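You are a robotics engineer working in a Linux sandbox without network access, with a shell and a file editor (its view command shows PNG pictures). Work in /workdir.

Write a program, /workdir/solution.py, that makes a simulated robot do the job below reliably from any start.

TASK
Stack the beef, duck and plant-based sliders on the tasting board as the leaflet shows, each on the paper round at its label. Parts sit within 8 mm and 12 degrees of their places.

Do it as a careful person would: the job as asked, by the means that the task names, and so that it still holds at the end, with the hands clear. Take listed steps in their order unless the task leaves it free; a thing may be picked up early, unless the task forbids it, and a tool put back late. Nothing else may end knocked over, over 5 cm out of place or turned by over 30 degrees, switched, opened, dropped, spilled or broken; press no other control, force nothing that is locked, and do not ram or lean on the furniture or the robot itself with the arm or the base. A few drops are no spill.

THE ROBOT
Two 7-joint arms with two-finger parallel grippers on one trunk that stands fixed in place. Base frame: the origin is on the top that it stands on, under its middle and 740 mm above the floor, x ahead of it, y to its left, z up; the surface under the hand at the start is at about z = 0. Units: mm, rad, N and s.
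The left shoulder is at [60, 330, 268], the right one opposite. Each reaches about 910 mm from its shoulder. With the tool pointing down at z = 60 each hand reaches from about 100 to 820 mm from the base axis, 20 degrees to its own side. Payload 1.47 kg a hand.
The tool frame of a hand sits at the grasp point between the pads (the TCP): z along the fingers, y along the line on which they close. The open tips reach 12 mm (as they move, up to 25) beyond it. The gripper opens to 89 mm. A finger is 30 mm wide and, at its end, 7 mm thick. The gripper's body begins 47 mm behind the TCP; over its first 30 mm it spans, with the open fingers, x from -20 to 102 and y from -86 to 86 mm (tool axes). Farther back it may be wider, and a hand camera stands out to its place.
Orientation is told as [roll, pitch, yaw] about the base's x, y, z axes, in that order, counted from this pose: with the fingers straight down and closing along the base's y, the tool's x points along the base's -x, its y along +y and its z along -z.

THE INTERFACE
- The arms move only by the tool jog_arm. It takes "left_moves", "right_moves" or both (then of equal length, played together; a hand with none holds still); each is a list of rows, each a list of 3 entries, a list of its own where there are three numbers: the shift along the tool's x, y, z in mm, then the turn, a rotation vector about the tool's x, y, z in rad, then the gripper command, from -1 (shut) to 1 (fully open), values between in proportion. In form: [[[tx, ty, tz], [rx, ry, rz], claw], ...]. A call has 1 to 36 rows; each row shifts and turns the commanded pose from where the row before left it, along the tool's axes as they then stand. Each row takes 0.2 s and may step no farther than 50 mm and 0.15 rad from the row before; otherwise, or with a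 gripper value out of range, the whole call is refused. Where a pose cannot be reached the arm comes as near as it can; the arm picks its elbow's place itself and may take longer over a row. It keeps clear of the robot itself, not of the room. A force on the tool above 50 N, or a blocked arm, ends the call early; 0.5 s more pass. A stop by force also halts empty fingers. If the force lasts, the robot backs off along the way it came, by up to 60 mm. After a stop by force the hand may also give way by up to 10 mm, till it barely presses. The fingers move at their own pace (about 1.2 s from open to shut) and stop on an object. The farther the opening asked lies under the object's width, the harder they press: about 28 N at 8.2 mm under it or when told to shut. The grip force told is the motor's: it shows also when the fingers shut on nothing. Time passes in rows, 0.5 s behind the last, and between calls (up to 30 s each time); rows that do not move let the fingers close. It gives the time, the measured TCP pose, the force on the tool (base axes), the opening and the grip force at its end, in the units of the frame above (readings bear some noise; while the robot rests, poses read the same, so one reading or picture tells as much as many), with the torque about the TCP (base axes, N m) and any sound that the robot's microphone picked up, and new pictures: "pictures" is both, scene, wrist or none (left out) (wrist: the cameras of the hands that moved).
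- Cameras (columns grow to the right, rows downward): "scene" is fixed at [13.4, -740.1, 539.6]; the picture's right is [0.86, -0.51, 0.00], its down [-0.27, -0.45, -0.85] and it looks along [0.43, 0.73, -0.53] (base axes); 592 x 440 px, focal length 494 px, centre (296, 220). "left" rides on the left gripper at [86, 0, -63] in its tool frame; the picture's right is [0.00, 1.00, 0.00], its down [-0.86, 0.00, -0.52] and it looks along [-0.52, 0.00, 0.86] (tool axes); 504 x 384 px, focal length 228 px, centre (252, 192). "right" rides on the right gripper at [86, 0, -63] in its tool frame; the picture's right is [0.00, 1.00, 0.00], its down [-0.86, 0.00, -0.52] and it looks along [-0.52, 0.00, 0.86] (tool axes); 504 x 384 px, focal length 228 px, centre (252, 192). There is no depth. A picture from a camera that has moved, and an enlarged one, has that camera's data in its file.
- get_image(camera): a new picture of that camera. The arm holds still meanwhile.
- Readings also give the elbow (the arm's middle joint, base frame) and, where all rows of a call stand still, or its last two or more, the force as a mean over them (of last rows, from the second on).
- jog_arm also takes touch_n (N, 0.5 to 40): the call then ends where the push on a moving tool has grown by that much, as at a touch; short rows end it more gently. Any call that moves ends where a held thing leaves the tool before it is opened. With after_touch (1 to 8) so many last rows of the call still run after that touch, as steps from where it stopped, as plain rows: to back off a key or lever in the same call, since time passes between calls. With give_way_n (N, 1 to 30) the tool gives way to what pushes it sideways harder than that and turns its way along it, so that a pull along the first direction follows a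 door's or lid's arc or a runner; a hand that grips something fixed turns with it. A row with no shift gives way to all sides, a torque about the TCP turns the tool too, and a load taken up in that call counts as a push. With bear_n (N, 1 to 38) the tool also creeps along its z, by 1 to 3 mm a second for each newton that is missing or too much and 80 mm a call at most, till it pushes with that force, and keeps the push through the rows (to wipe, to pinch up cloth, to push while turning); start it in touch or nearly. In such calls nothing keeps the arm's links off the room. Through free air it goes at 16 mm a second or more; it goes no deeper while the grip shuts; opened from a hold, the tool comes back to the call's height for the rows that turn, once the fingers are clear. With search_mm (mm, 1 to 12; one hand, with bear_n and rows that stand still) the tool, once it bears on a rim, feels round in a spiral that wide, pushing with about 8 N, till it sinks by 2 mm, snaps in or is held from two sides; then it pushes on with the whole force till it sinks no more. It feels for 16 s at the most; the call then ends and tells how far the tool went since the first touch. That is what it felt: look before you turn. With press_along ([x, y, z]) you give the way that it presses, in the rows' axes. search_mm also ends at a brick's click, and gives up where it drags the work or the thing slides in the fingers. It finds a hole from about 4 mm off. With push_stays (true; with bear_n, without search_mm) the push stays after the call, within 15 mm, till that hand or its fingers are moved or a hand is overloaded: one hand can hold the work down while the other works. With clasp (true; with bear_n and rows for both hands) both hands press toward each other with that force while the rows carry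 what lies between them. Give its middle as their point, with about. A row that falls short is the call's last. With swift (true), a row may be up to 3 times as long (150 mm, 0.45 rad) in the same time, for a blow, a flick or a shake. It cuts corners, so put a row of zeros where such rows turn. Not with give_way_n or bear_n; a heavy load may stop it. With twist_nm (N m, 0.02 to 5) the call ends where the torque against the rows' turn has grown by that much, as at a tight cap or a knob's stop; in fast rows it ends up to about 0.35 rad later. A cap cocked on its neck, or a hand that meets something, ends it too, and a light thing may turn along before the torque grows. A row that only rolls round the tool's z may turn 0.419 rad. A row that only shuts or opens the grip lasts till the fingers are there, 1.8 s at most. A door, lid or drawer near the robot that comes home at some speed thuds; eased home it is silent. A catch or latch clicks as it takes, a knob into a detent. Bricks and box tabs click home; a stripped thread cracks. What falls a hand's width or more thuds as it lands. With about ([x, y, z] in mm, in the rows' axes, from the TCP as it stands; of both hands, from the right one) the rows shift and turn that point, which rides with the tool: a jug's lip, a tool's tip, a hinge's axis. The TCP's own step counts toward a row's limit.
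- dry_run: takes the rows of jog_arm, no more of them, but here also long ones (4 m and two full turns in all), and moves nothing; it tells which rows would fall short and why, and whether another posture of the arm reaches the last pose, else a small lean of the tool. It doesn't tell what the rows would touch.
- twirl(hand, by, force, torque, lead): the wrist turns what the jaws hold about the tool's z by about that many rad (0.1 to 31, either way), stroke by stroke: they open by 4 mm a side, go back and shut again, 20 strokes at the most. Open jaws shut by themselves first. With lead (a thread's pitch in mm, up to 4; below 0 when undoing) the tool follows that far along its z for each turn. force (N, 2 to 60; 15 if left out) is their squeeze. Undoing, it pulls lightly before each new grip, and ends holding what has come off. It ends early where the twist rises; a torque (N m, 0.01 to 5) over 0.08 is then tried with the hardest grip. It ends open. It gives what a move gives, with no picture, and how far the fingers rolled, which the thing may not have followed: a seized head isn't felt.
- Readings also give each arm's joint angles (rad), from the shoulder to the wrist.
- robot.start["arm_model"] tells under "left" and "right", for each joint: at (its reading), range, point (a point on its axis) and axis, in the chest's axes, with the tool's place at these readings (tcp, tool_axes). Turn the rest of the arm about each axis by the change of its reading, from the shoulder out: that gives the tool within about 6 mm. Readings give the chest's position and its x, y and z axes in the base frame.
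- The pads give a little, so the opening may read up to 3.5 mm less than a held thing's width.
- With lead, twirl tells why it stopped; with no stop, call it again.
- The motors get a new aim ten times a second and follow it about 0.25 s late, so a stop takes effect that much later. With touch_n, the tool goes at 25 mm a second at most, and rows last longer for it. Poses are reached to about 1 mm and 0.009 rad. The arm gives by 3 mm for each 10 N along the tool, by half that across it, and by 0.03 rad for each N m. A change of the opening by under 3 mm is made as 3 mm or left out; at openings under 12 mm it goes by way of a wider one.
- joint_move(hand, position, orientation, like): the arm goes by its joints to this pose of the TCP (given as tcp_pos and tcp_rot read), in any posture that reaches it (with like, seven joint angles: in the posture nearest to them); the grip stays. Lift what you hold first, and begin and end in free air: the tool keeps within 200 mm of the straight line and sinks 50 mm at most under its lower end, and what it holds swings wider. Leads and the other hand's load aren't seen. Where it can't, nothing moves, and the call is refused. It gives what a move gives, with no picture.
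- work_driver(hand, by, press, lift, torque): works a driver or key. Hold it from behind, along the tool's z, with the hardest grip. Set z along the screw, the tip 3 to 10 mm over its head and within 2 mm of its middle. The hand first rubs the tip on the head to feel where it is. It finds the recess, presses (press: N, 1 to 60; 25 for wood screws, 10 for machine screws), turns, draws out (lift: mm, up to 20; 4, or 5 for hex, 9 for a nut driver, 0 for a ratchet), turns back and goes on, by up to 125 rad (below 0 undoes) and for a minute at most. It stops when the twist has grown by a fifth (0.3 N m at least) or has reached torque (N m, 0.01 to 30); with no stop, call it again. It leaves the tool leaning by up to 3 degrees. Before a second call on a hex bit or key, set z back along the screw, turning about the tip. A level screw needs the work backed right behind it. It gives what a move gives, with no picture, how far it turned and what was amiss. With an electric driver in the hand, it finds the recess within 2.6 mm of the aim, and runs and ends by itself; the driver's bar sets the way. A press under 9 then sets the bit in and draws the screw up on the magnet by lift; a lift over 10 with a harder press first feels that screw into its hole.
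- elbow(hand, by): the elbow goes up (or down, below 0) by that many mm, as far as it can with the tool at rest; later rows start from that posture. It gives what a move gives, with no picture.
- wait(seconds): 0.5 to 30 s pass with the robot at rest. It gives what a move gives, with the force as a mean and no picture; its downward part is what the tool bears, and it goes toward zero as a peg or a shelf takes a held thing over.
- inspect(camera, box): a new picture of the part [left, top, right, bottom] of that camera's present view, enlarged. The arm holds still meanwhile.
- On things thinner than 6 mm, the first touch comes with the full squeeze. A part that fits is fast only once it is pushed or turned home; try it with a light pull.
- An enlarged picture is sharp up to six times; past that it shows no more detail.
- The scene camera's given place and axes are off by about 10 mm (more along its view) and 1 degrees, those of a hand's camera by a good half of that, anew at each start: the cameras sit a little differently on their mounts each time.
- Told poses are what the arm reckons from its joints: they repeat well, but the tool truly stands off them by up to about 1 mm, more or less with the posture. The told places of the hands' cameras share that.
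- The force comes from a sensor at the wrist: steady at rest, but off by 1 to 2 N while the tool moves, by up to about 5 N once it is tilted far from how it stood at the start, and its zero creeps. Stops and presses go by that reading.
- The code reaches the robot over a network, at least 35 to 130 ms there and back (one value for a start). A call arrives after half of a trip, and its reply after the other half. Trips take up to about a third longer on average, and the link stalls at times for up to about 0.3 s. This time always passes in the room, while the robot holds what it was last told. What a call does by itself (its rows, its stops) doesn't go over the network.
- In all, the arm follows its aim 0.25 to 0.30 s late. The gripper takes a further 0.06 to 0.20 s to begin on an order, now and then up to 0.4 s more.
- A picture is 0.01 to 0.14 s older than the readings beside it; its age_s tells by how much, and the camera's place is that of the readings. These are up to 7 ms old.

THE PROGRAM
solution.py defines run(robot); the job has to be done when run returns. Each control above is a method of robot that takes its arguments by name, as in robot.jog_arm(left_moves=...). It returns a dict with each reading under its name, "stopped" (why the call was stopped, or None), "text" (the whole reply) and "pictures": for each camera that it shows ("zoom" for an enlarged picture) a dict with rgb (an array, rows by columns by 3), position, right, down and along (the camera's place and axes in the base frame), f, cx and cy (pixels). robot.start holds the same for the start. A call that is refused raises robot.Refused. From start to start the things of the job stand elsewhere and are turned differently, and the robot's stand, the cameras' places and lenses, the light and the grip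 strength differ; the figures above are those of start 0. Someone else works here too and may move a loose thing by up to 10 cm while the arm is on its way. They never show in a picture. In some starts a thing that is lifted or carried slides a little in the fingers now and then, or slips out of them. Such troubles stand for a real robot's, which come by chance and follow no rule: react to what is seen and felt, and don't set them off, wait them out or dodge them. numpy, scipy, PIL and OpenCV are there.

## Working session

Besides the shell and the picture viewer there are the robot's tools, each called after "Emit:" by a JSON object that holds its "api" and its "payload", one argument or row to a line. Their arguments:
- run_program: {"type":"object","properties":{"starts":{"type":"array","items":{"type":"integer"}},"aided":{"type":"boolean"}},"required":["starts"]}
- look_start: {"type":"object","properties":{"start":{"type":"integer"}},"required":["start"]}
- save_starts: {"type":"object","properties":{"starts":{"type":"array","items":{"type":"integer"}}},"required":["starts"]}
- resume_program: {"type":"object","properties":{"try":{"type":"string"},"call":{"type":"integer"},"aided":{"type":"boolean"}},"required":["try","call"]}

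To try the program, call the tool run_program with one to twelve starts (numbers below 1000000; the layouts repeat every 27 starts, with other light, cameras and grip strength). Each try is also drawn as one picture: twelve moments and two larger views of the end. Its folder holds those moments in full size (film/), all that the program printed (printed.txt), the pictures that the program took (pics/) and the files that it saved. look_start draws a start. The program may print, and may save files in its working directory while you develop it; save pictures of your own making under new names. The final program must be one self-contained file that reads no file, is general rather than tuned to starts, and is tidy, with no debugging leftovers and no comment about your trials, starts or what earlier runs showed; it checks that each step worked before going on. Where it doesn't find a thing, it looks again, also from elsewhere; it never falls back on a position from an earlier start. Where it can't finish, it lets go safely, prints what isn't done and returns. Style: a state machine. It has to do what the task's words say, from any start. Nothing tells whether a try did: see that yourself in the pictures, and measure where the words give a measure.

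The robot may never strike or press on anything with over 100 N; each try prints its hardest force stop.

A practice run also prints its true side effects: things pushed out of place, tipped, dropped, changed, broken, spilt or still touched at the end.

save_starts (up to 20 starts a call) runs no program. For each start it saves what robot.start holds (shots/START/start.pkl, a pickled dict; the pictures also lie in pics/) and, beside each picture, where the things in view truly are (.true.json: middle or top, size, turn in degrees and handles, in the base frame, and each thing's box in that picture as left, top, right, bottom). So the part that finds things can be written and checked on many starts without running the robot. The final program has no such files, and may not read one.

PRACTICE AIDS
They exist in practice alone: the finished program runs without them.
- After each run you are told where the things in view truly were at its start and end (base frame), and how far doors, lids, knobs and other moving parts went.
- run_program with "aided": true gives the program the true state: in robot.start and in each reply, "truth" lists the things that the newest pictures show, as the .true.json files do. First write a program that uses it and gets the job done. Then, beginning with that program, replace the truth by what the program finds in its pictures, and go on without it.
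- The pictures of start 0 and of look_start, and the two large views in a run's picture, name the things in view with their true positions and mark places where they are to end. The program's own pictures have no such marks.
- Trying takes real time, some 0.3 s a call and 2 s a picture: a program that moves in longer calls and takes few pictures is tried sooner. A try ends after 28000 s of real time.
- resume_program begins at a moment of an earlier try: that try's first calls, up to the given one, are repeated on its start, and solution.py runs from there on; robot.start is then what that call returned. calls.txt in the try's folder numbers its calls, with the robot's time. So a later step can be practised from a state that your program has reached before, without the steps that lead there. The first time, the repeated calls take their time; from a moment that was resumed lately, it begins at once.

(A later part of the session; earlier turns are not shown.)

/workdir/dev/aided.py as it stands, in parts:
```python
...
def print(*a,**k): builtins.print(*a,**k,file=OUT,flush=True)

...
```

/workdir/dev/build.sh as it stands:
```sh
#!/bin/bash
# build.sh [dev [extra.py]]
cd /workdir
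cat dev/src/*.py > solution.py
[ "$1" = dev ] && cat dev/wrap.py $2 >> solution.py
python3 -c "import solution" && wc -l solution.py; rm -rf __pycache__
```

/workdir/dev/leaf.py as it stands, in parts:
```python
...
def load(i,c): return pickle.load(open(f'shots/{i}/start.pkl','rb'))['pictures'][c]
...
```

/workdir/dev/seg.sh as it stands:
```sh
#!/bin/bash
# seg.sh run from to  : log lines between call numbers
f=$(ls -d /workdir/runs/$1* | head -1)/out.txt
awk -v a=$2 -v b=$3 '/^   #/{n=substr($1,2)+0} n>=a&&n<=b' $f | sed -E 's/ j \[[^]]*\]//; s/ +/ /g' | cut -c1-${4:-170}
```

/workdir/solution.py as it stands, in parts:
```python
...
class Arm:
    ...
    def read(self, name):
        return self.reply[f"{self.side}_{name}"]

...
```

```bash
cd /workdir/dev; ./seg.sh 025_start12 722 790 220 | grep -v 'wait'; ./seg.sh 025_start19 634 650 200 | grep -v wait
```

```text
 #722 jog_a l14 [375.6 585.5 129.8] rot [-0.0, 0.0, 2.42] w 68.0 ff 0.1 F [-0.9 -0.2 -0.7] 
 #723 look 220
 measured [375.6 584.3 18. ] tilt 0 score 0.79 err [-0.4 -0.7 0. ] ttilt 0
== choose t=994 ('duck', 4) bun crown
== approach t=994 ('duck', 4) bun crown
 #726 jog_a l11 [374.9 584.8 72.6] rot [0.0, -0.0, -2.83] w 68.0 ff 0.0 F [-0.8 0.4 -0.3] 
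 #727 look 221
 fit bun crown [375.8 584.2 18. ] tilt 0 yaw 0 score 0.79 moved [ 0.2 -0.1 0. ] err [-0.2 -0.8 0. ] ttilt 0
 #728 jog_a l2 [376.1 584.1 58. ] rot [-0.01, 0.0, -2.83] w 68.0 ff 0.1 F [-0.6 0.5 -0.3] 
 #729 look 222
 fit bun crown [375.3 584.4 18. ] tilt 0 yaw 0 score 0.78 moved [-0.5 0.2 0. ] err [-0.7 -0.6 0. ] ttilt 0
== grasp t=999 ('duck', 4) bun crown
 plan [68.0, 3.46, 0.0, 2.93, 0.0]
 #730 jog_a l18 [376.3 584.4 23.1] rot [0.0, 0.0, -2.82] w 68.0 ff 0.1 F [-0.7 0.6 0. ] stopped in row 18 (left hand): the force on the tool changed by as muc
 #731 jog_a l2 [374.8 584.3 28.2] rot [0.0, -0.0, -2.83] w 68.0 ff 0.1 F [-0.5 0.1 -0.4] 
 #732 jog_a l1 [374.8 584.3 28.1] rot [0.0, -0.0, -2.83] w 53.5 ff 0.8 F [-0.6 0. -0.7] 
 GRIP grasp bun_crown 3.3 53.5 0.7
 #736 jog_a l1 [374.8 584.3 28. ] rot [0.0, -0.0, -2.83] w 58.4 ff 0.0 F [-0.6 -0.1 -0.7] 
 #737 jog_a l1 [374.8 584.3 28.2] rot [0.0, -0.0, -2.83] w 52.5 ff 2.7 F [-0.5 -0.3 -0.2] 
 GRIP grasp bun_crown 4.2 52.5 2.2
 #741 jog_a l3 [374.9 584.6 48.4] rot [0.0, -0.0, -2.83] w 52.5 ff 1.8 F [-0.7 0.4 -0.4] 
 #742 look 223
 fit bun crown [375.3 584.1 37.5] tilt 0 yaw -0 score 0.69 moved [-0.1 -0.7 -0.4] err [-0.7 -0.9 -0.5] ttilt 0
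== carry t=1015 ('duck', 4) bun crown
 #743 jog_a l27 [310. 205.1 101.6] rot [-0.0, 0.0, 2.93] w 52.5 ff 2.1 F [-0.7 0.3 -0.5] 
 #744 look 224
 fit bun crown [310.6 204.5 91.1] tilt 0 yaw -30 score 0.63 moved [ 0.1 -0.5 0. ] err [-1.4 -0.5 0.1] ttilt 1
 board [ 1. -8.9] yaw -2.7 score 0.30
 #745 jog_a l7 [309.4 219.3 169.8] rot [-0.0, -0.0, -2.86] w 52.5 ff 2.5 F [-0.5 0.1 -0.4] 
 #746 look 225
 #747 jog_a l14 [310. 218.8 169.8] rot [0.0, -0.0, 2.03] w 52.5 ff 2.7 F [-0.6 0.3 -0.6] 
 #748 look 226
 board [0. 0.] yaw 0.0 score 0.37
 #749 jog_a l13 [310.2 197.1 102.6] rot [-0.0, 0.0, 2.93] w 52.5 ff 2.0 F [-0.7 0.2 -0.4] 
 #750 look 227
 fit bun crown [311.2 196.4 92.8] tilt 0 yaw -30 score 0.63 moved [ 0.5 -0.6 0.7] err [-0.8 -0.6 0.8] ttilt 0
== set_down t=1035 ('duck', 4) bun crown
 #751 jog_a l2 [310. 195.7 94.8] rot [0.0, -0.0, 2.94] w 52.5 ff 2.6 F [-0.5 0.3 -0.6] 
 #752 jog_a l4 [309.7 196.2 88.6] rot [-0.0, 0.0, 2.93] w 52.5 ff 2.3 F [-0.8 0.4 -0.8] 
 #753 look 228
 fit bun crown [310.6 196.3 78. ] tilt 0 yaw -30 score 0.58 moved [0.4 0.3 0. ] err [-0.4 0.3 0. ] ttilt 1
 #754 jog_a l1 [309.7 196.2 88.6] rot [-0.0, 0.0, 2.93] w 66.4 ff 0.0 F [-0.8 0.3 -0.4] 
 #755 jog_a l4 [310.5 196.4 138.1] rot [-0.0, 0.0, 2.93] w 66.4 ff 0.1 F [-0.7 0.1 -0.6] 
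== check t=1040 ('duck', 4) bun crown
 #756 look 229
 fit bun crown [311. 195.3 78. ] tilt 0 yaw -0 score 0.71 moved [ 0.4 -0.9 0. ] err [-1. -0.7 0. ] ttilt 0
== review t=1040 None None
 #757 jog_a l7 [310.4 196.3 167.7] rot [0.0, -0.0, -2.83] w 66.4 ff 0.0 F [-0.9 0.2 -0.5] 
 #758 look 230
 #759 jog_a l16 [310. 195.8 167.4] rot [-0.0, 0.0, 1.85] w 66.4 ff 0.0 F [-0.5 0.4 -0.1] 
 #760 look 231
 board [ 0. -0.5] yaw -0.3 score 0.34
 fit bun crown [311.5 195.2 77.7] tilt 4 yaw -0 score 0.73 moved [ 1. -0.9 -0.3] err [-0.5 -0.8 -0.3] ttilt 0
 #761 jog_a l5 [219.7 193.8 139.5] rot [0.0, -0.0, 1.63] w 66.4 ff 0.1 F [-0.9 -0.1 -0.4] 
 #762 look 232
 #763 jog_a l16 [219.1 193.3 140. ] rot [-0.0, 0.0, -3.05] w 66.4 ff 0.0 F [-0.8 0. -0.4] 
 #764 look 233
 board [1.1 0.8] yaw 0.3 score 0.35
 fit pickle slice [214.9 195.9 60. ] tilt 3 yaw -0 score 0.60 moved [-0.6 -0.5 -0.5] err [-0.1 -0.1 -0. ] ttilt 0
 #765 jog_a l7 [406.1 196. 165.7] rot [0.0, -0.0, -2.71] w 66.4 ff 0.1 F [-0.8 0.2 -0.2] 
 #766 look 234
 #767 jog_a l16 [406.1 195.7 166. ] rot [-0.01, 0.0, 1.97] w 66.4 ff 0.1 F [-0.9 0.6 -0.5] 
 #768 look 235
 board [ 0.6 -0.4] yaw -0.1 score 0.37
 fit bun crown [405.7 203. 76.9] tilt 4 yaw -0 score 0.73 moved [ 0.2 7.1 -0.1] err [-0.3 -0. -0.1] ttilt 0
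== choose t=1058 ('beef', 4) None
== search t=1058 ('beef', 4) None
 #769 jog_a l4 [405.4 196.3 200.1] rot [0.0, 0.0, 1.78] w 66.4 ff 0.0 F [-0.8 0.4 -0.3] 
 #770 look 236
 #771 jog_a l19 [405.7 196.2 200.5] rot [0.0, -0.0, -2.52] w 66.4 ff 0.0 F [-0.6 0.3 -0.5] 
 #772 look 237
 stray bun crown [407.5 203.2 77.2] tilt 13 score 0.74 err [1.5 0.2 0.2] ttilt 0
 stray bun crown [407.6 203.2 77. ] tilt 13 score 0.74 err [1.6 0.2 0. ] ttilt 0
 stray bun crown [407.6 203.2 77.1] tilt 13 score 0.74 err [1.6 0.2 0.1] ttilt 0
 #773 jog_a l6 [407.2 203.6 172.3] rot [-0.0, 0.0, -2.09] w 66.4 ff 0.1 F [-0.2 0. -0.3] 
 #774 look 238
 #775 jog_a l14 [407.4 203.5 172.2] rot [0.0, 0.0, 2.79] w 66.4 ff 0.0 F [-0.6 -0.3 -0.3] 
 #776 look 239
 #777 jog_a l14 [407.5 203.4 171.9] rot [0.0, 0.0, 1.39] w 66.4 ff 0.1 F [-0.8 -0.1 -0.3] 
 #778 look 240
 measured [406.7 203.2 76.1] tilt 13 score 0.75 err [ 0.7 0.2 -0.9] ttilt 0
== choose t=1075 ('beef', 4) bun crown
== approach t=1075 ('beef', 4) bun crown
 #781 jog_a l1 [407.4 203.5 171.9] rot [0.0, 0.0, 1.39] w 73.3 ff 0.0 F [-0.7 -0.2 -0.3] 
 #782 jog_a l1 [407.4 203.5 171.8] rot [0.0, 0.0, 1.39] w 68.5 ff 0.0 F [-0.7 -0.4 -0.4] 
 #783 jog_a l17 [413.3 202.9 132.4] rot [-0.0, -0.07, -3.14] w 68.5 ff 0.0 F [-0.9 0.4 -0.2] 
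 #784 look 241
 fit bun crown [406.5 203.2 76.1] tilt 13 yaw 0 score 0.75 moved [-0.2 0.1 -0. ] err [ 0.5 0.2 -0.9] ttilt 0
 #785 jog_a l2 [414.1 203. 122.8] rot [0.0, -0.07, 3.14] w 68.5 ff 0.0 F [-0.6 0.5 -0.8] 
 #786 look 242
 fit bun crown [406.5 203.7 76.1] tilt 13 yaw 0 score 0.74 moved [-0.1 0.5 0. ] err [ 0.5 0.7 -0.9] ttilt 0
== grasp t=1084 ('beef', 4) bun crown
 plan [68.0, 3.14, 0.07, 2.93, -0.14]
 #787 jog_a l19 [413.7 203.4 83.3] rot [-0.0, -0.07, -3.14] w 68.5 ff 0.0 F [-0.8 -0.1 -0.6] 
 #788 jog_a l2 [413.6 203.5 88.5] rot [-0.0, -0.07, -3.14] w 68.5 ff 0.1 F [-0.4 0.1 -0.5] 
 #789 jog_a l1 [413.7 203.5 88.8] rot [-0.0, -0.07, -3.14] w 54.4 ff 3.8 F [-0.4 0.2 0.1] 
 #634 jog_a l1 [228.9 -86.9 190.2] rot [-0.0, -0.0, 2.09] w 73.6 ff 0.1 F [ 0.3 -0.4 0.1] 
 #635 jog_a l1 [228.9 -86.9 190.1] rot [-0.0, -0.0, 2.09] w 67.7 ff 0.1 F [ 0.1 -0.4 0.2] 
 #636 jog_a l13 [335.7 325.9 74.2] rot [0.0, 0.0, 2.83] w 67.7 ff 0.0 F [-0.1 -0.5 -0.1] 
 #637 look 184
 fit bun crown [335.1 325. 18. ] tilt 0 yaw 0 score 0.82 moved [-0. -0.3 0. ] err [ 0.1 -0. 0. ] ttilt 0
 #638 jog_a l2 [334.4 324.6 57.4] rot [0.0, 0.0, 2.83] w 67.7 ff 0.0 F [ 0.2 -0.4 0. ] 
 #639 look 185
 fit bun crown [335. 325.1 18. ] tilt 0 yaw 0 score 0.79 moved [-0.1 0.1 0. ] err [-0. 0.1 0. ] ttilt 0
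== grasp t=891 ('duck', 4) bun crown
 plan [68.0, 2.83, 0.0, 2.3, 0.0]
 #640 jog_a l17 [335.4 324.1 23.4] rot [0.0, 0.0, 2.83] w 68.0 ff 0.1 F [ 0.2 -0.2 1.1] stopped in row 17 (left hand): the force on the tool changed by as muc
 #641 jog_a l2 [334.2 325.7 28.3] rot [0.0, 0.0, 2.83] w 67.7 ff 0.1 F [ 0.2 -0.2 -0.1] 
 #642 jog_a l1 [334.5 325.6 28.5] rot [0.0, -0.0, 2.83] w 53.2 ff 0.8 F [ 0.2 -0.3 0. ] 
 GRIP grasp bun_crown 3.3 53.2 1.3
 #646 jog_a l3 [333.9 325.6 48.6] rot [-0.0, 0.0, 2.82] w 53.2 ff 1.4 F [ 0.1 -0.1 -0.1] 
 #647 look 186
 fit bun crown [333.8 326.1 37.1] tilt 0 yaw -0 score 0.62 moved [-0.6 1.1 -1. ] err [-0.2 0.1 -0.9] ttilt 0
== carry t=902 ('duck', 4) bun crown
 #648 jog_a l29 [235.4 7.7 103.9] rot [0.01, -0.0, 2.31] w 52.0 ff 0.1 F [ 0.2 -0.1 0. ] 
 #649 look 187
 fit bun crown [235.9 6.9 91.9] tilt 0 yaw -30 score 0.01 moved [ 0.4 -0. -1.5] err [ 6.9 95.9 14.9] ttilt 0
```

```bash
cd /workdir/dev; ./seg.sh 025_start20 428 482 200 | grep -v 'wait'; python3 errs.py 025 2>&1 | tail -30
```

```text
 #428 look 123
 measured [ 344.4 -177.8 9.9] tilt 29 score 0.80 err [-0.6 -1.8 -3.1] ttilt 27
== choose t=581 ('plant', 3) pickle slice
== approach t=581 ('plant', 3) pickle slice
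 #431 jog_a r23 [ 343.8 -166. 78.4] rot [-0.0, -0.21, -1.57] w 51.7 ff 0.1 F [ 0. -0.2 0.2] 
 #432 look 124
 fit pickle slice [ 345.3 -180.3 9.9] tilt 29 yaw 0 score 0.80 moved [ 0.9 -2.5 0. ] err [ 0.3 -4.3 -3.1] ttilt 27
 #433 jog_a r3 [ 346.1 -168.3 52.8] rot [0.0, -0.21, -1.57] w 51.7 ff 0.1 F [-0.6 -0.4 0.2] 
 #434 look 125
 fit pickle slice [ 345. -181.4 9.9] tilt 29 yaw 0 score 0.78 moved [-0.3 -1.1 0. ] err [-0. -5.4 -3.1] ttilt 27
== grasp t=590 ('plant', 3) pickle slice
 plan [52.0, 4.71, 0.21, 4.5, -0.28]
 #435 jog_a r12 [ 345.3 -169.4 31.2] rot [-0.0, -0.22, -1.57] w 51.7 ff 0.7 F [-0.5 -0.5 0.8] stopped in row 12 (right hand): the force on the tool changed by as mu
 #436 jog_a r1 [ 344.1 -169.6 35.4] rot [0.0, -0.21, -1.57] w 51.7 ff 0.1 F [-0.4 -0.6 0. ] 
 #437 jog_a r1 [ 344.4 -169.5 35.6] rot [0.0, -0.21, -1.57] w 35.7 ff 1.3 F [0.1 0. 0.8] 
 GRIP grasp pickle_slice 5.0 35.7 1.7
 #441 jog_a r3 [ 344.6 -169.4 55.8] rot [-0.0, -0.21, -1.57] w 35.3 ff 1.1 F [ 0. -0.1 0.3] 
 #442 look 126
 fit pickle slice [ 345.3 -180.7 30.1] tilt 28 yaw 0 score 0.86 moved [ 0.1 0.6 -0. ] err [ 0.3 -4.7 -2.9] ttilt 27
== carry t=599 ('plant', 3) pickle slice
 #443 jog_a r25 [213.4 74.9 101.9] rot [-0.0, 0.28, -1.78] w 35.3 ff 1.1 F [-0.5 -1. -0.2] 
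 #444 look 127
 fit pickle slice [215.5 75.7 73. ] tilt 1 yaw -12 score 0.83 moved [ 1.2 -0.5 -0.7] err [ 0.5 -4.3 -6. ] ttilt 1
 board [ 1.1 -0.4] yaw 0.1 score 0.43
== set_down t=605 ('plant', 3) pickle slice
 #445 jog_a r2 [212.9 75.3 95.5] rot [-0.0, 0.28, -1.78] w 35.3 ff 1.6 F [-0.5 -1.3 0.2] 
 #446 jog_a r5 [212.8 75.3 88.5] rot [0.01, 0.28, -1.78] w 35.3 ff 1.3 F [-0.3 -1. 0.2] 
 #447 look 128
 fit pickle slice [214.2 76.8 60.5] tilt 0 yaw -12 score 0.80 moved [0.4 0. 0. ] err [-0.8 -3.2 -5.5] ttilt 1
 #448 jog_a r1 [212.7 75.2 88.4] rot [0.01, 0.28, -1.77] w 50.2 ff 0.0 F [-0.2 -1.1 0.2] 
 #449 jog_a r4 [213. 74.4 138.9] rot [-0.0, 0.29, -1.78] w 50.5 ff 0.0 F [-0.5 -1. -0.3] 
== check t=610 ('plant', 3) pickle slice
 #450 look 129
 fit pickle slice [215.6 79.7 60.5] tilt 0 yaw 39 score 0.82 moved [1.6 3.2 0. ] err [ 0.6 -0.3 0.5] ttilt 0
== review t=610 None None
 #451 jog_a r8 [214.4 77.4 139.9] rot [-0.0, -0.0, -1.13] w 50.5 ff 0.0 F [-0.4 -0.7 0.2] 
 #452 look 130
 #453 jog_a r16 [213.9 75.7 139.5] rot [-0.0, 0.0, -2.74] w 50.2 ff 0.1 F [-0.5 -0.7 0.3] 
 #454 look 131
 board [ 2. -1.5] yaw 0.2 score 0.47
 fit pickle slice [215.7 78.9 59. ] tilt 0 yaw 39 score 0.82 moved [ 1.7 2.4 -1.5] err [ 0.7 -1.1 -1. ] ttilt 0
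 #455 jog_a r5 [273.5 2.3 130.8] rot [0.0, -0.0, -2.94] w 50.2 ff 0.2 F [-0.7 -0.5 0.4] 
 #456 look 132
 #457 jog_a r16 [273.7 2.5 129.7] rot [0.0, -0.0, -1.35] w 50.5 ff 0.0 F [-0.7 -0.4 0.3] 
 #458 look 133
 board [ 1.3 -0.8] yaw -0.1 score 0.47
 fit tomato slice [274.1 0.6 48.1] tilt 1 yaw 39 score 0.77 moved [ 0.3 -2. -1.9] err [ 0.1 -1.4 -1.9] ttilt 0
 #459 jog_a r5 [333.7 -70.9 127.8] rot [-0.0, 0.0, -1.58] w 50.5 ff 0.1 F [-0.4 -0.3 0.2] 
 #460 look 134
 #461 jog_a r16 [333.3 -71. 130.1] rot [-0.0, 0.0, 3.1] w 50.5 ff 0.0 F [-0.2 -0.9 0.1] 
 #462 look 135
 board [ 1.4 -0.7] yaw 0.1 score 0.46
 fit cheddar beef patty [334.4 -72.1 47. ] tilt 2 yaw 39 score 0.82 moved [ 0.8 -0.9 -1.5] err [ 0.4 -1.1 -1. ] ttilt 0
== choose t=628 None None
== approach t=628 ('duck', 3) onion slice
 #465 jog_a r1 [333.2 -71. 130. ] rot [-0.0, 0.0, 3.1] w 58.5 ff 0.1 F [-0.4 -0.9 0. ] 
 #466 jog_a r9 [ 318.3 -320.1 75. ] rot [-0.0, -0.0, -2.83] w 58.5 ff 0.0 F [-0.5 -0.6 0.5] 
 #467 look 136
 fit onion slice [ 319.2 -322.9 8.5] tilt 0 yaw 0 score 0.85 moved [ 0.2 -2.8 0. ] err [ 1.2 -0.9 -0.5] ttilt 0
 #468 jog_a r3 [ 319.8 -323. 40.9] rot [-0.0, -0.0, -2.83] w 58.5 ff 0.0 F [-0.6 -0.6 0.4] 
 #469 look 137
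 fit onion slice [ 322.6 -328.9 8.5] tilt 0 yaw 0 score 0.21 moved [ 3.4 -6. 0. ] err [-45.4 -55.9 -0.5] ttilt 0
 fit onion slice [ 359.7 -284.2 8.5] tilt 0 yaw 0 score 0.74 moved [ 4.4 -3.7 0. ] err [ -8.3 -11.2 -0.5] ttilt 0
 #470 jog_a r4 [ 319.6 -322.7 102.3] rot [0.0, -0.0, -2.83] w 58.5 ff 0.1 F [-0.6 -0.8 -0.1] 
 #471 look 138
 fit onion slice [ 368.2 -275. 8.5] tilt 0 yaw 0 score 0.60 moved [8.5 9.2 0. ] err [ 0.2 -2. -0.5] ttilt 0
 #472 look 139
 fit onion slice [ 369.5 -274.1 8.5] tilt 0 yaw 0 score 0.57 moved [1.3 0.8 0. ] err [ 1.5 -1.1 -0.5] ttilt 0
 #473 look 140
 fit onion slice [ 371.5 -273.2 8.5] tilt 0 yaw 0 score 0.53 moved [2.1 1. 0. ] err [ 3.5 -0.2 -0.5] ttilt 0
 fit onion slice [ 371.5 -273.3 8.5] tilt 0 yaw 0 score 0.53 moved [3.9 6.9 0. ] err [ 3.5 -0.3 -0.5] ttilt 0
 #474 look 141
 fit onion slice [ 369.4 -273.2 8.5] tilt 0 yaw 0 score 0.60 moved [-2.1 0. 0. ] err [ 1.4 -0.2 -0.5] ttilt 0
 #475 look 142
 fit onion slice [ 369.5 -273.1 8.5] tilt 0 yaw 0 score 0.61 moved [0.1 0. 0. ] err [ 1.5 -0.1 -0.5] ttilt 0
== choose t=636 ('duck', 3) onion slice
== approach t=636 ('duck', 3) onion slice
 #478 jog_a r4 [ 370.2 -273. 75.6] rot [0.0, -0.0, -2.73] w 58.5 ff 0.1 F [-0.6 -0.6 0.2] 
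 #479 look 143
 fit onion slice [ 369.3 -274.2 8.5] tilt 0 yaw 0 score 0.84 moved [-0.2 -1.1 0. ] err [ 1.3 -1.2 -0.5] ttilt 0
 #480 jog_a r3 [ 369.6 -274.7 40.7] rot [0.0, -0.0, -2.73] w 58.5 ff 0.1 F [-0.7 -0.5 0.3] 
 #481 look 144
 fit onion slice [ 369.2 -274.5 8.5] tilt 0 yaw 0 score 0.77 moved [-0.1 -0.3 0. ] err [ 1.2 -1.5 -0.5] ttilt 0
== grasp t=641 ('duck', 3) onion slice
 plan [58.0, 3.56, 0.0, 3.98, 0.0]
 #482 jog_a r9 [ 369.8 -275. 25.3] rot [0.0, 0.0, -2.72] w 58.5 ff 0.0 F [-0.4 -0.7 0.4] stopped in row 9 (right hand): the force on the tool changed by as muc
bun crown  set_down 12 along -0.2+-1.2 side 0.3+-0.5 z -0.5+-0.6 minscore 0.58 trueoff 0.7 max 1.3
bun heel   check    12 along 0.7+-0.5 side 0.5+-0.4 z 0.0+-0.0 minscore 0.80 trueoff 1.0 max 2.3
bun heel   review   18 along -0.2+-0.5 side 0.2+-0.6 z 0.8+-0.5 minscore 0.80 trueoff 1.0 max 2.2
bun heel   set_down 12 along 1.6+-1.0 side 0.9+-0.6 z -0.3+-0.5 minscore 0.64 trueoff 0.6 max 1.2
cheddar be check    8 along 0.4+-1.2 side 0.2+-1.0 z 0.0+-0.5 minscore 0.83 trueoff 0.7 max 1.1
cheddar be review   12 along 0.2+-0.4 side -0.2+-0.6 z -0.4+-0.6 minscore 0.80 trueoff 0.6 max 1.1
cheddar be set_down 8 along 0.4+-0.8 side 0.4+-0.6 z -0.6+-0.6 minscore 0.81 trueoff 1.1 max 1.6
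duck patty check    4 along 0.0+-0.4 side 0.5+-0.7 z -0.5+-0.0 minscore 0.84 trueoff 1.1 max 1.2
duck patty review   9 along -0.2+-0.6 side 0.1+-0.6 z -0.7+-0.7 minscore 0.86 trueoff 1.0 max 1.3
duck patty set_down 4 along 1.5+-1.3 side 2.0+-0.5 z -1.0+-0.5 minscore 0.80 trueoff 1.1 max 1.6
onion slic check    4 along 0.1+-0.8 side 0.7+-0.7 z 0.5+-0.0 minscore 0.76 trueoff 1.3 max 2.0
onion slic review   5 along -0.3+-0.2 side 0.2+-0.6 z 0.7+-0.3 minscore 0.73 trueoff 1.3 max 2.0
onion slic set_down 4 along 0.7+-1.0 side 0.7+-0.7 z -0.2+-0.4 minscore 0.76 trueoff 1.3 max 2.4
pickle sli check    8 along -0.3+-0.4 side 0.4+-0.8 z 0.5+-0.0 minscore 0.78 trueoff 1.2 max 3.6
pickle sli review   12 along 0.1+-0.3 side 0.2+-0.5 z -0.0+-0.5 minscore 0.60 trueoff 1.2 max 3.6
pickle sli set_down 8 along -0.6+-1.6 side 0.5+-1.7 z -0.8+-1.9 minscore 0.66 trueoff 1.0 max 3.4
plant-base check    4 along -1.0+-0.4 side 0.2+-0.9 z 0.0+-0.0 minscore 0.73 trueoff 0.8 max 1.1
plant-base review   6 along -0.4+-0.5 side -0.3+-0.9 z -0.5+-0.6 minscore 0.73 trueoff 0.9 max 1.1
plant-base set_down 4 along -0.3+-0.6 side 0.3+-1.0 z -0.5+-0.5 minscore 0.74 trueoff 0.8 max 1.1
tomato sli check    8 along 0.0+-0.4 side 0.3+-0.7 z 0.0+-0.0 minscore 0.72 trueoff 0.9 max 1.6
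tomato sli review   10 along 0.5+-0.7 side -0.3+-0.4 z -0.9+-0.5 minscore 0.72 trueoff 1.1 max 1.7
tomato sli set_down 8 along 0.2+-1.1 side -0.5+-2.0 z -0.4+-0.7 minscore 0.66 trueoff 0.7 max 1.5
bun_heel 16 under [6.3] force [1.8, 1.8, 2.3, 3.2, 3.3]
cheddar_be 12 under [1.5] force [1.5, 2.2, 2.7, 3.3, 3.6]
duck_patty 7 under [3.0] force [2.7, 2.8, 3.1, 3.3, 3.4]
tomato_sli 11 under [5.8] force [1.3, 1.4, 1.7, 1.9, 2.2]
plant-base 7 under [3.6] force [1.0, 1.7, 2.7, 3.6, 3.8]
pickle_sli 12 under [5.0] force [1.1, 1.2, 1.6, 2.2, 2.3]
onion_slic 5 under [2.6] force [1.6, 1.6, 2.2, 2.5, 2.6]
bun_crown 18 under [3.3, 4.2, 4.5] force [0.3, 1.1, 2.7, 4.4, 4.5]
```

```bash
cd /workdir/dev; cat > x_board.py <<'E'
def inject(px, job):
    done = set()
    def hook(px, k):
        if px.state == 'set_down' and sum(s.built for s in job.table.stacks) == 14 and 'x' not in done:
            done.add('x'); raise ValueError('injected')
        if px.state != 'grasp': return
        task = (job.stack.index, job.stack.built)
        shift = {(1, 0): (9, 5, 0.03), (0, 0): (-35, 30, -0.1), (2, 0): (40, -60, 0.15), (1, 2): (-15, 14, 0.05), (1, 4): (-5, 4, 0.0)}.get(task)
        if shift and task not in done:
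            done.add(task); b = job.table.board
            b.centre = b.centre + shift[:2]; b.yaw += shift[2]; _BRIEF.append('SHIFT%s #%d' % (task, px.n))
    px.hook = hook
E
./build.sh dev dev/x_board.py
```

```text
1531 solution.py
```

Emit:
{"api": "run_program", "payload": {
  "starts": [22],
  "aided": true
}}

```text
start 22: the program ran to its end; ended at 613 s after 446 calls; force stops 0; side effects: none; picture: runs/026_start22/film.png
truly, at the start (base frame, mm): tasting board middle [319.0, 105.0, 8.0], turned -19.0 degrees; slider bun heel middle [263.0, 465.0, 12.0], turned -67.0 degrees; cheddar beef patty middle [246.0, -163.0, 10.0], turned -92.0 degrees; cheddar beef patty middle [326.0, -336.0, 10.0], turned -92.0 degrees; pickle slice middle [241.0, -333.0, 9.0], turned -92.0 degrees; sesame slider crown middle [341.0, 499.0, 18.0], turned -67.0 degrees; slider bun heel middle [297.0, 387.0, 12.0], turned -67.0 degrees; white cheese duck patty middle [414.0, -253.0, 11.0], turned -92.0 degrees; tomato slice middle [331.0, -166.0, 9.0], turned -92.0 degrees; red onion slice middle [329.0, -251.0, 9.0], turned -92.0 degrees; sesame slider crown middle [375.0, 421.0, 18.0], turned -67.0 degrees; slider bun heel middle [330.0, 309.0, 12.0], turned -67.0 degrees; tomato slice middle [411.0, -338.0, 9.0], turned -92.0 degrees; plain plant-based patty middle [244.0, -248.0, 11.0], turned -92.0 degrees; pickle slice middle [416.0, -168.0, 9.0], turned -92.0 degrees; sesame slider crown middle [408.0, 343.0, 18.0], turned -67.0 degrees
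truly, at the end (base frame, mm): tasting board middle [319.0, 105.0, 8.0], turned -19.0 degrees; slider bun heel middle [233.0, 150.0, 24.0], turned -84.0 degrees; cheddar beef patty middle [235.0, 149.0, 37.0], turned -110.0 degrees; cheddar beef patty middle [236.0, 150.0, 48.0], turned -109.0 degrees; pickle slice middle [235.0, 149.0, 58.0], turned -56.0 degrees; sesame slider crown middle [344.0, 498.0, 18.0], turned -146.0 degrees; slider bun heel middle [323.0, 118.0, 24.0], turned -91.0 degrees; white cheese duck patty middle [324.0, 118.0, 38.0], turned -109.0 degrees; tomato slice middle [413.0, 87.0, 37.0], turned -79.0 degrees; red onion slice middle [325.0, 118.0, 59.0], turned -68.0 degrees; sesame slider crown middle [324.0, 118.0, 78.0], turned -91.0 degrees; slider bun heel middle [412.0, 87.0, 24.0], turned -111.0 degrees; tomato slice middle [325.0, 119.0, 50.0], turned -109.0 degrees; plain plant-based patty middle [413.0, 87.0, 49.0], turned -61.0 degrees; pickle slice middle [414.0, 87.0, 60.0], turned -103.0 degrees; sesame slider crown middle [414.0, 88.0, 79.0], turned -127.0 degrees
Stopped in state SET_DOWN: injected
The beef slider is not done. It lacks: bun crown.
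The duck slider is stacked.
The plant slider is stacked.
t=613 calls=446 cpu=40 SHIFT(2, 0) #49 SHIFT(1, 0) #81 SHIFT(0, 0) #111 SHIFT(1, 2) #245 SHIFT(1, 4) #401
```

```bash
cd /workdir/dev; cat leaf.py | head -40; ls /workdir/shots | wc -l; ls /workdir/shots/5 /workdir/shots/5/pics; python3 - <<'E'
import json,glob,collections
c=collections.Counter()
for s in range(40):
    names=set()
    f=f'/workdir/shots/{s}/pics/000_scene.true.json'
    d=json.load(open(f)); d=d if isinstance(d,list) else d.get('things',d)
    for t in d: c[t['name']]+=1
print(c)
print([t for t in d if t['name']=='leaflet'])
E
```

```text
import cv2,numpy as np,pickle
# rectify the leaflet from the start pictures: search the leaflet pose (x,y,yaw) against a reference
def load(i,c): return pickle.load(open(f'shots/{i}/start.pkl','rb'))['pictures'][c]
def warp(c,x,y,yaw,s=1.0):
    a=np.radians(yaw); u=np.array([np.cos(a),np.sin(a),0]); b=np.array([-np.sin(a),np.cos(a),0])
    o=np.array([x,y,0])-b*96
    t=np.radians(62); v=b*np.cos(t)+np.array([0,0,np.sin(t)])
    R=np.array([c['right'],c['down'],c['along']]);K=np.array([[c['f'],0,c['cx']-.5],[0,c['f'],c['cy']-.5],[0,0,1]])
    H=K@R@np.column_stack([u/s,-v/s,o-u*220+v*310-c['position']])
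    return cv2.warpPerspective(c['rgb'],H,(int(440*s),int(320*s)),flags=cv2.WARP_INVERSE_MAP|cv2.INTER_CUBIC)
ref=warp(load(39,'scene'),597,70,-97)
def hp(im):
    g=np.log(im.astype(np.float32).mean(2)+10); return cv2.GaussianBlur(g,(0,0),3)-cv2.GaussianBlur(g,(0,0),12)
ref=warp(load(16,'scene'),600,47,-90)
sift=cv2.SIFT_create(contrastThreshold=0.01)
def norm(im):
    g=cv2.cvtColor(im,cv2.COLOR_RGB2GRAY); return cv2.createCLAHE(3,(4,4)).apply(g)
import json
ref=warp(load(18,'scene'),608,-69,-94)
kr,dr=sift.detectAndCompute(norm(ref),None)
out=[]
for i in range(40):
    by=[t for t in json.load(open(f'shots/{i}/pics/000_scene.true.json'))['things'] if 'board' in t['name']][0]['centre'][1]
    best=None
    for cam in ('scene','left','right'):
      for dy in (-80,0,80):
        w=warp(load(i,cam),600,by+dy,-90)
        k,d=sift.detectAndCompute(norm(w),None)
        if d is None or len(k)<5: continue
        m=[a for a,b in cv2.BFMatcher().knnMatch(d,dr,k=2) if a.distance<0.85*b.distance]
        if len(m)<8: continue
        H,inl=cv2.findHomography(np.float32([k[a.queryIdx].pt for a in m]),np.float32([kr[a.trainIdx].pt for a in m]),cv2.RANSAC,4)
        if H is None: continue
        sc=inl.sum()*(3 if cam=='scene' else 1)
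        if best is None or sc>best[0]: best=(sc,cv2.warpPerspective(w,H,(440,320)))
    im=best[1] if best else ref*0
    im=np.clip(im*(220/max(np.percentile(im,85),1)),0,255).astype(np.uint8)[20:,:,::-1].copy()
    cv2.putText(im,str(i),(5,20),0,0.7,(0,0,255),2); out.append(im)
cv2.imwrite('view/a.png',np.vstack([np.hstack(out[i:i+5]) for i in range(0,30,5)]))
40
/workdir/shots/5:
pics
start.pkl

/workdir/shots/5/pics:
000_left.json
000_left.png
000_left.true.json
000_right.json
000_right.png
000_right.true.json
000_scene.json
000_scene.png
000_scene.true.json
Counter({'sesame slider crown': 120, 'slider bun heel': 119, 'cheddar beef patty': 80, 'tomato slice': 80, 'pickle slice': 78, 'tasting board': 40, 'white cheese duck patty': 40, 'red onion slice': 40, 'plain plant-based patty': 40, 'leaflet': 2, 'shallow filling pan': 1})
[{'name': 'leaflet', 'centre': [597.0, 70.0, 133.0], 'size': [420.0, 193.0, 265.0], 'yaw': -97.0, 'tilt': 0, 'foot_top_z': [0.0, 265.0], 'box': [132, 96, 335, 269]}]
```

```bash
cd /workdir; sed -i "s#view/a.png#view/leaflets.png#; s#range(0,30,5)#range(0,25,5)#" dev/leaf.py; python3 dev/leaf.py; python3 -c "
import cv2; im=cv2.imread('/workdir/view/leaflets.png'); print(im.shape)"
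```

```text
(1500, 2200, 3)
```

View /workdir/view/leaflets.png

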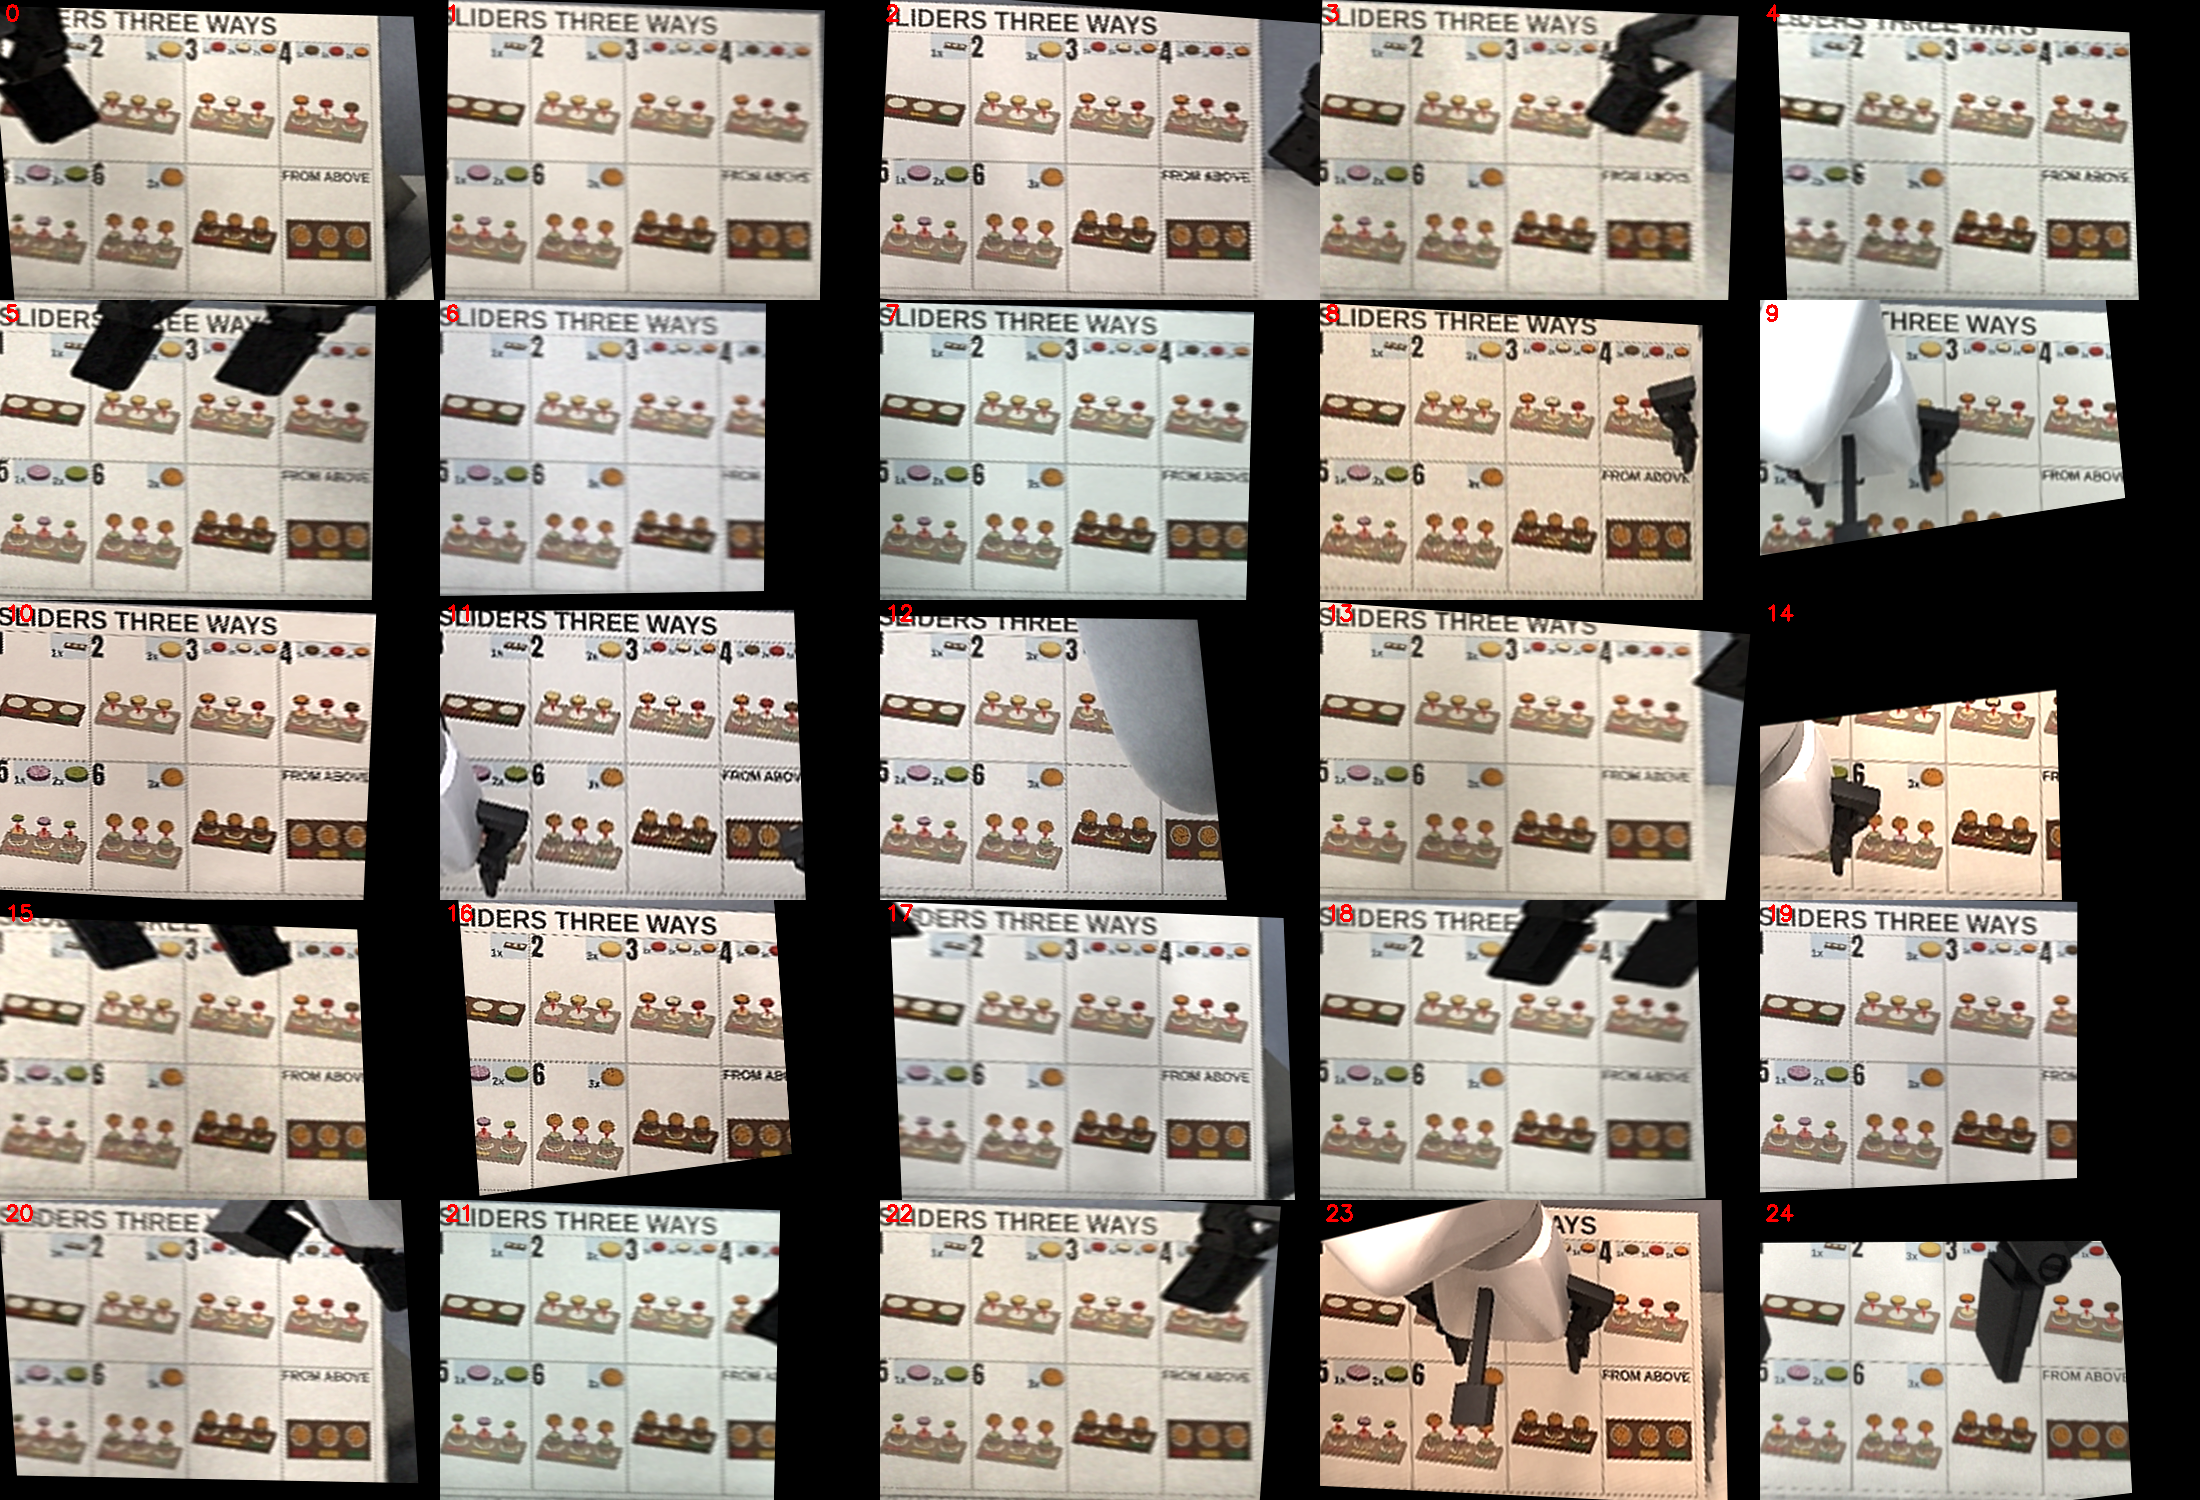

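```bash
cd /workdir/dev; ./build.sh; cd ..; awk 'length>100{print FILENAME": "FNR": "length}' solution.py; python3 -m pyflakes solution.py 2>&1 | head; python3 - <<'E'
import ast,re
src=open('/workdir/solution.py').read(); t=ast.parse(src)
names=[n.name for n in ast.walk(t) if isinstance(n,(ast.FunctionDef,ast.ClassDef))]+[x.id for n in t.body if isinstance(n,ast.Assign) for tt in n.targets for x in ast.walk(tt) if isinstance(x,ast.Name)]
print([n for n in names if len(re.findall(r'\b'+n+r'\b',src))<2])
print([a.name for n in t.body if isinstance(n,(ast.Import,ast.ImportFrom)) for a in n.names if len(re.findall(r'\b'+(a.asname or a.name)+r'\b',src))<2])
E
grep -n -i 'truth\|open(\|start [0-9]\|trial' solution.py
```

```text
1426 solution.py
solution.py: 401: 101
solution.py: 501: 101
solution.py: 606: 102
solution.py: 685: 102
solution.py: 740: 102
solution.py: 748: 102
solution.py: 1359: 101
solution.py: 1372: 104
solution.py: 1376: 104
python3.13: No module named pyflakes
['survey', 'choose', 'search', 'approach', 'carry', 'set_down', 'check', 'review']
['linear_sum_assignment']
```

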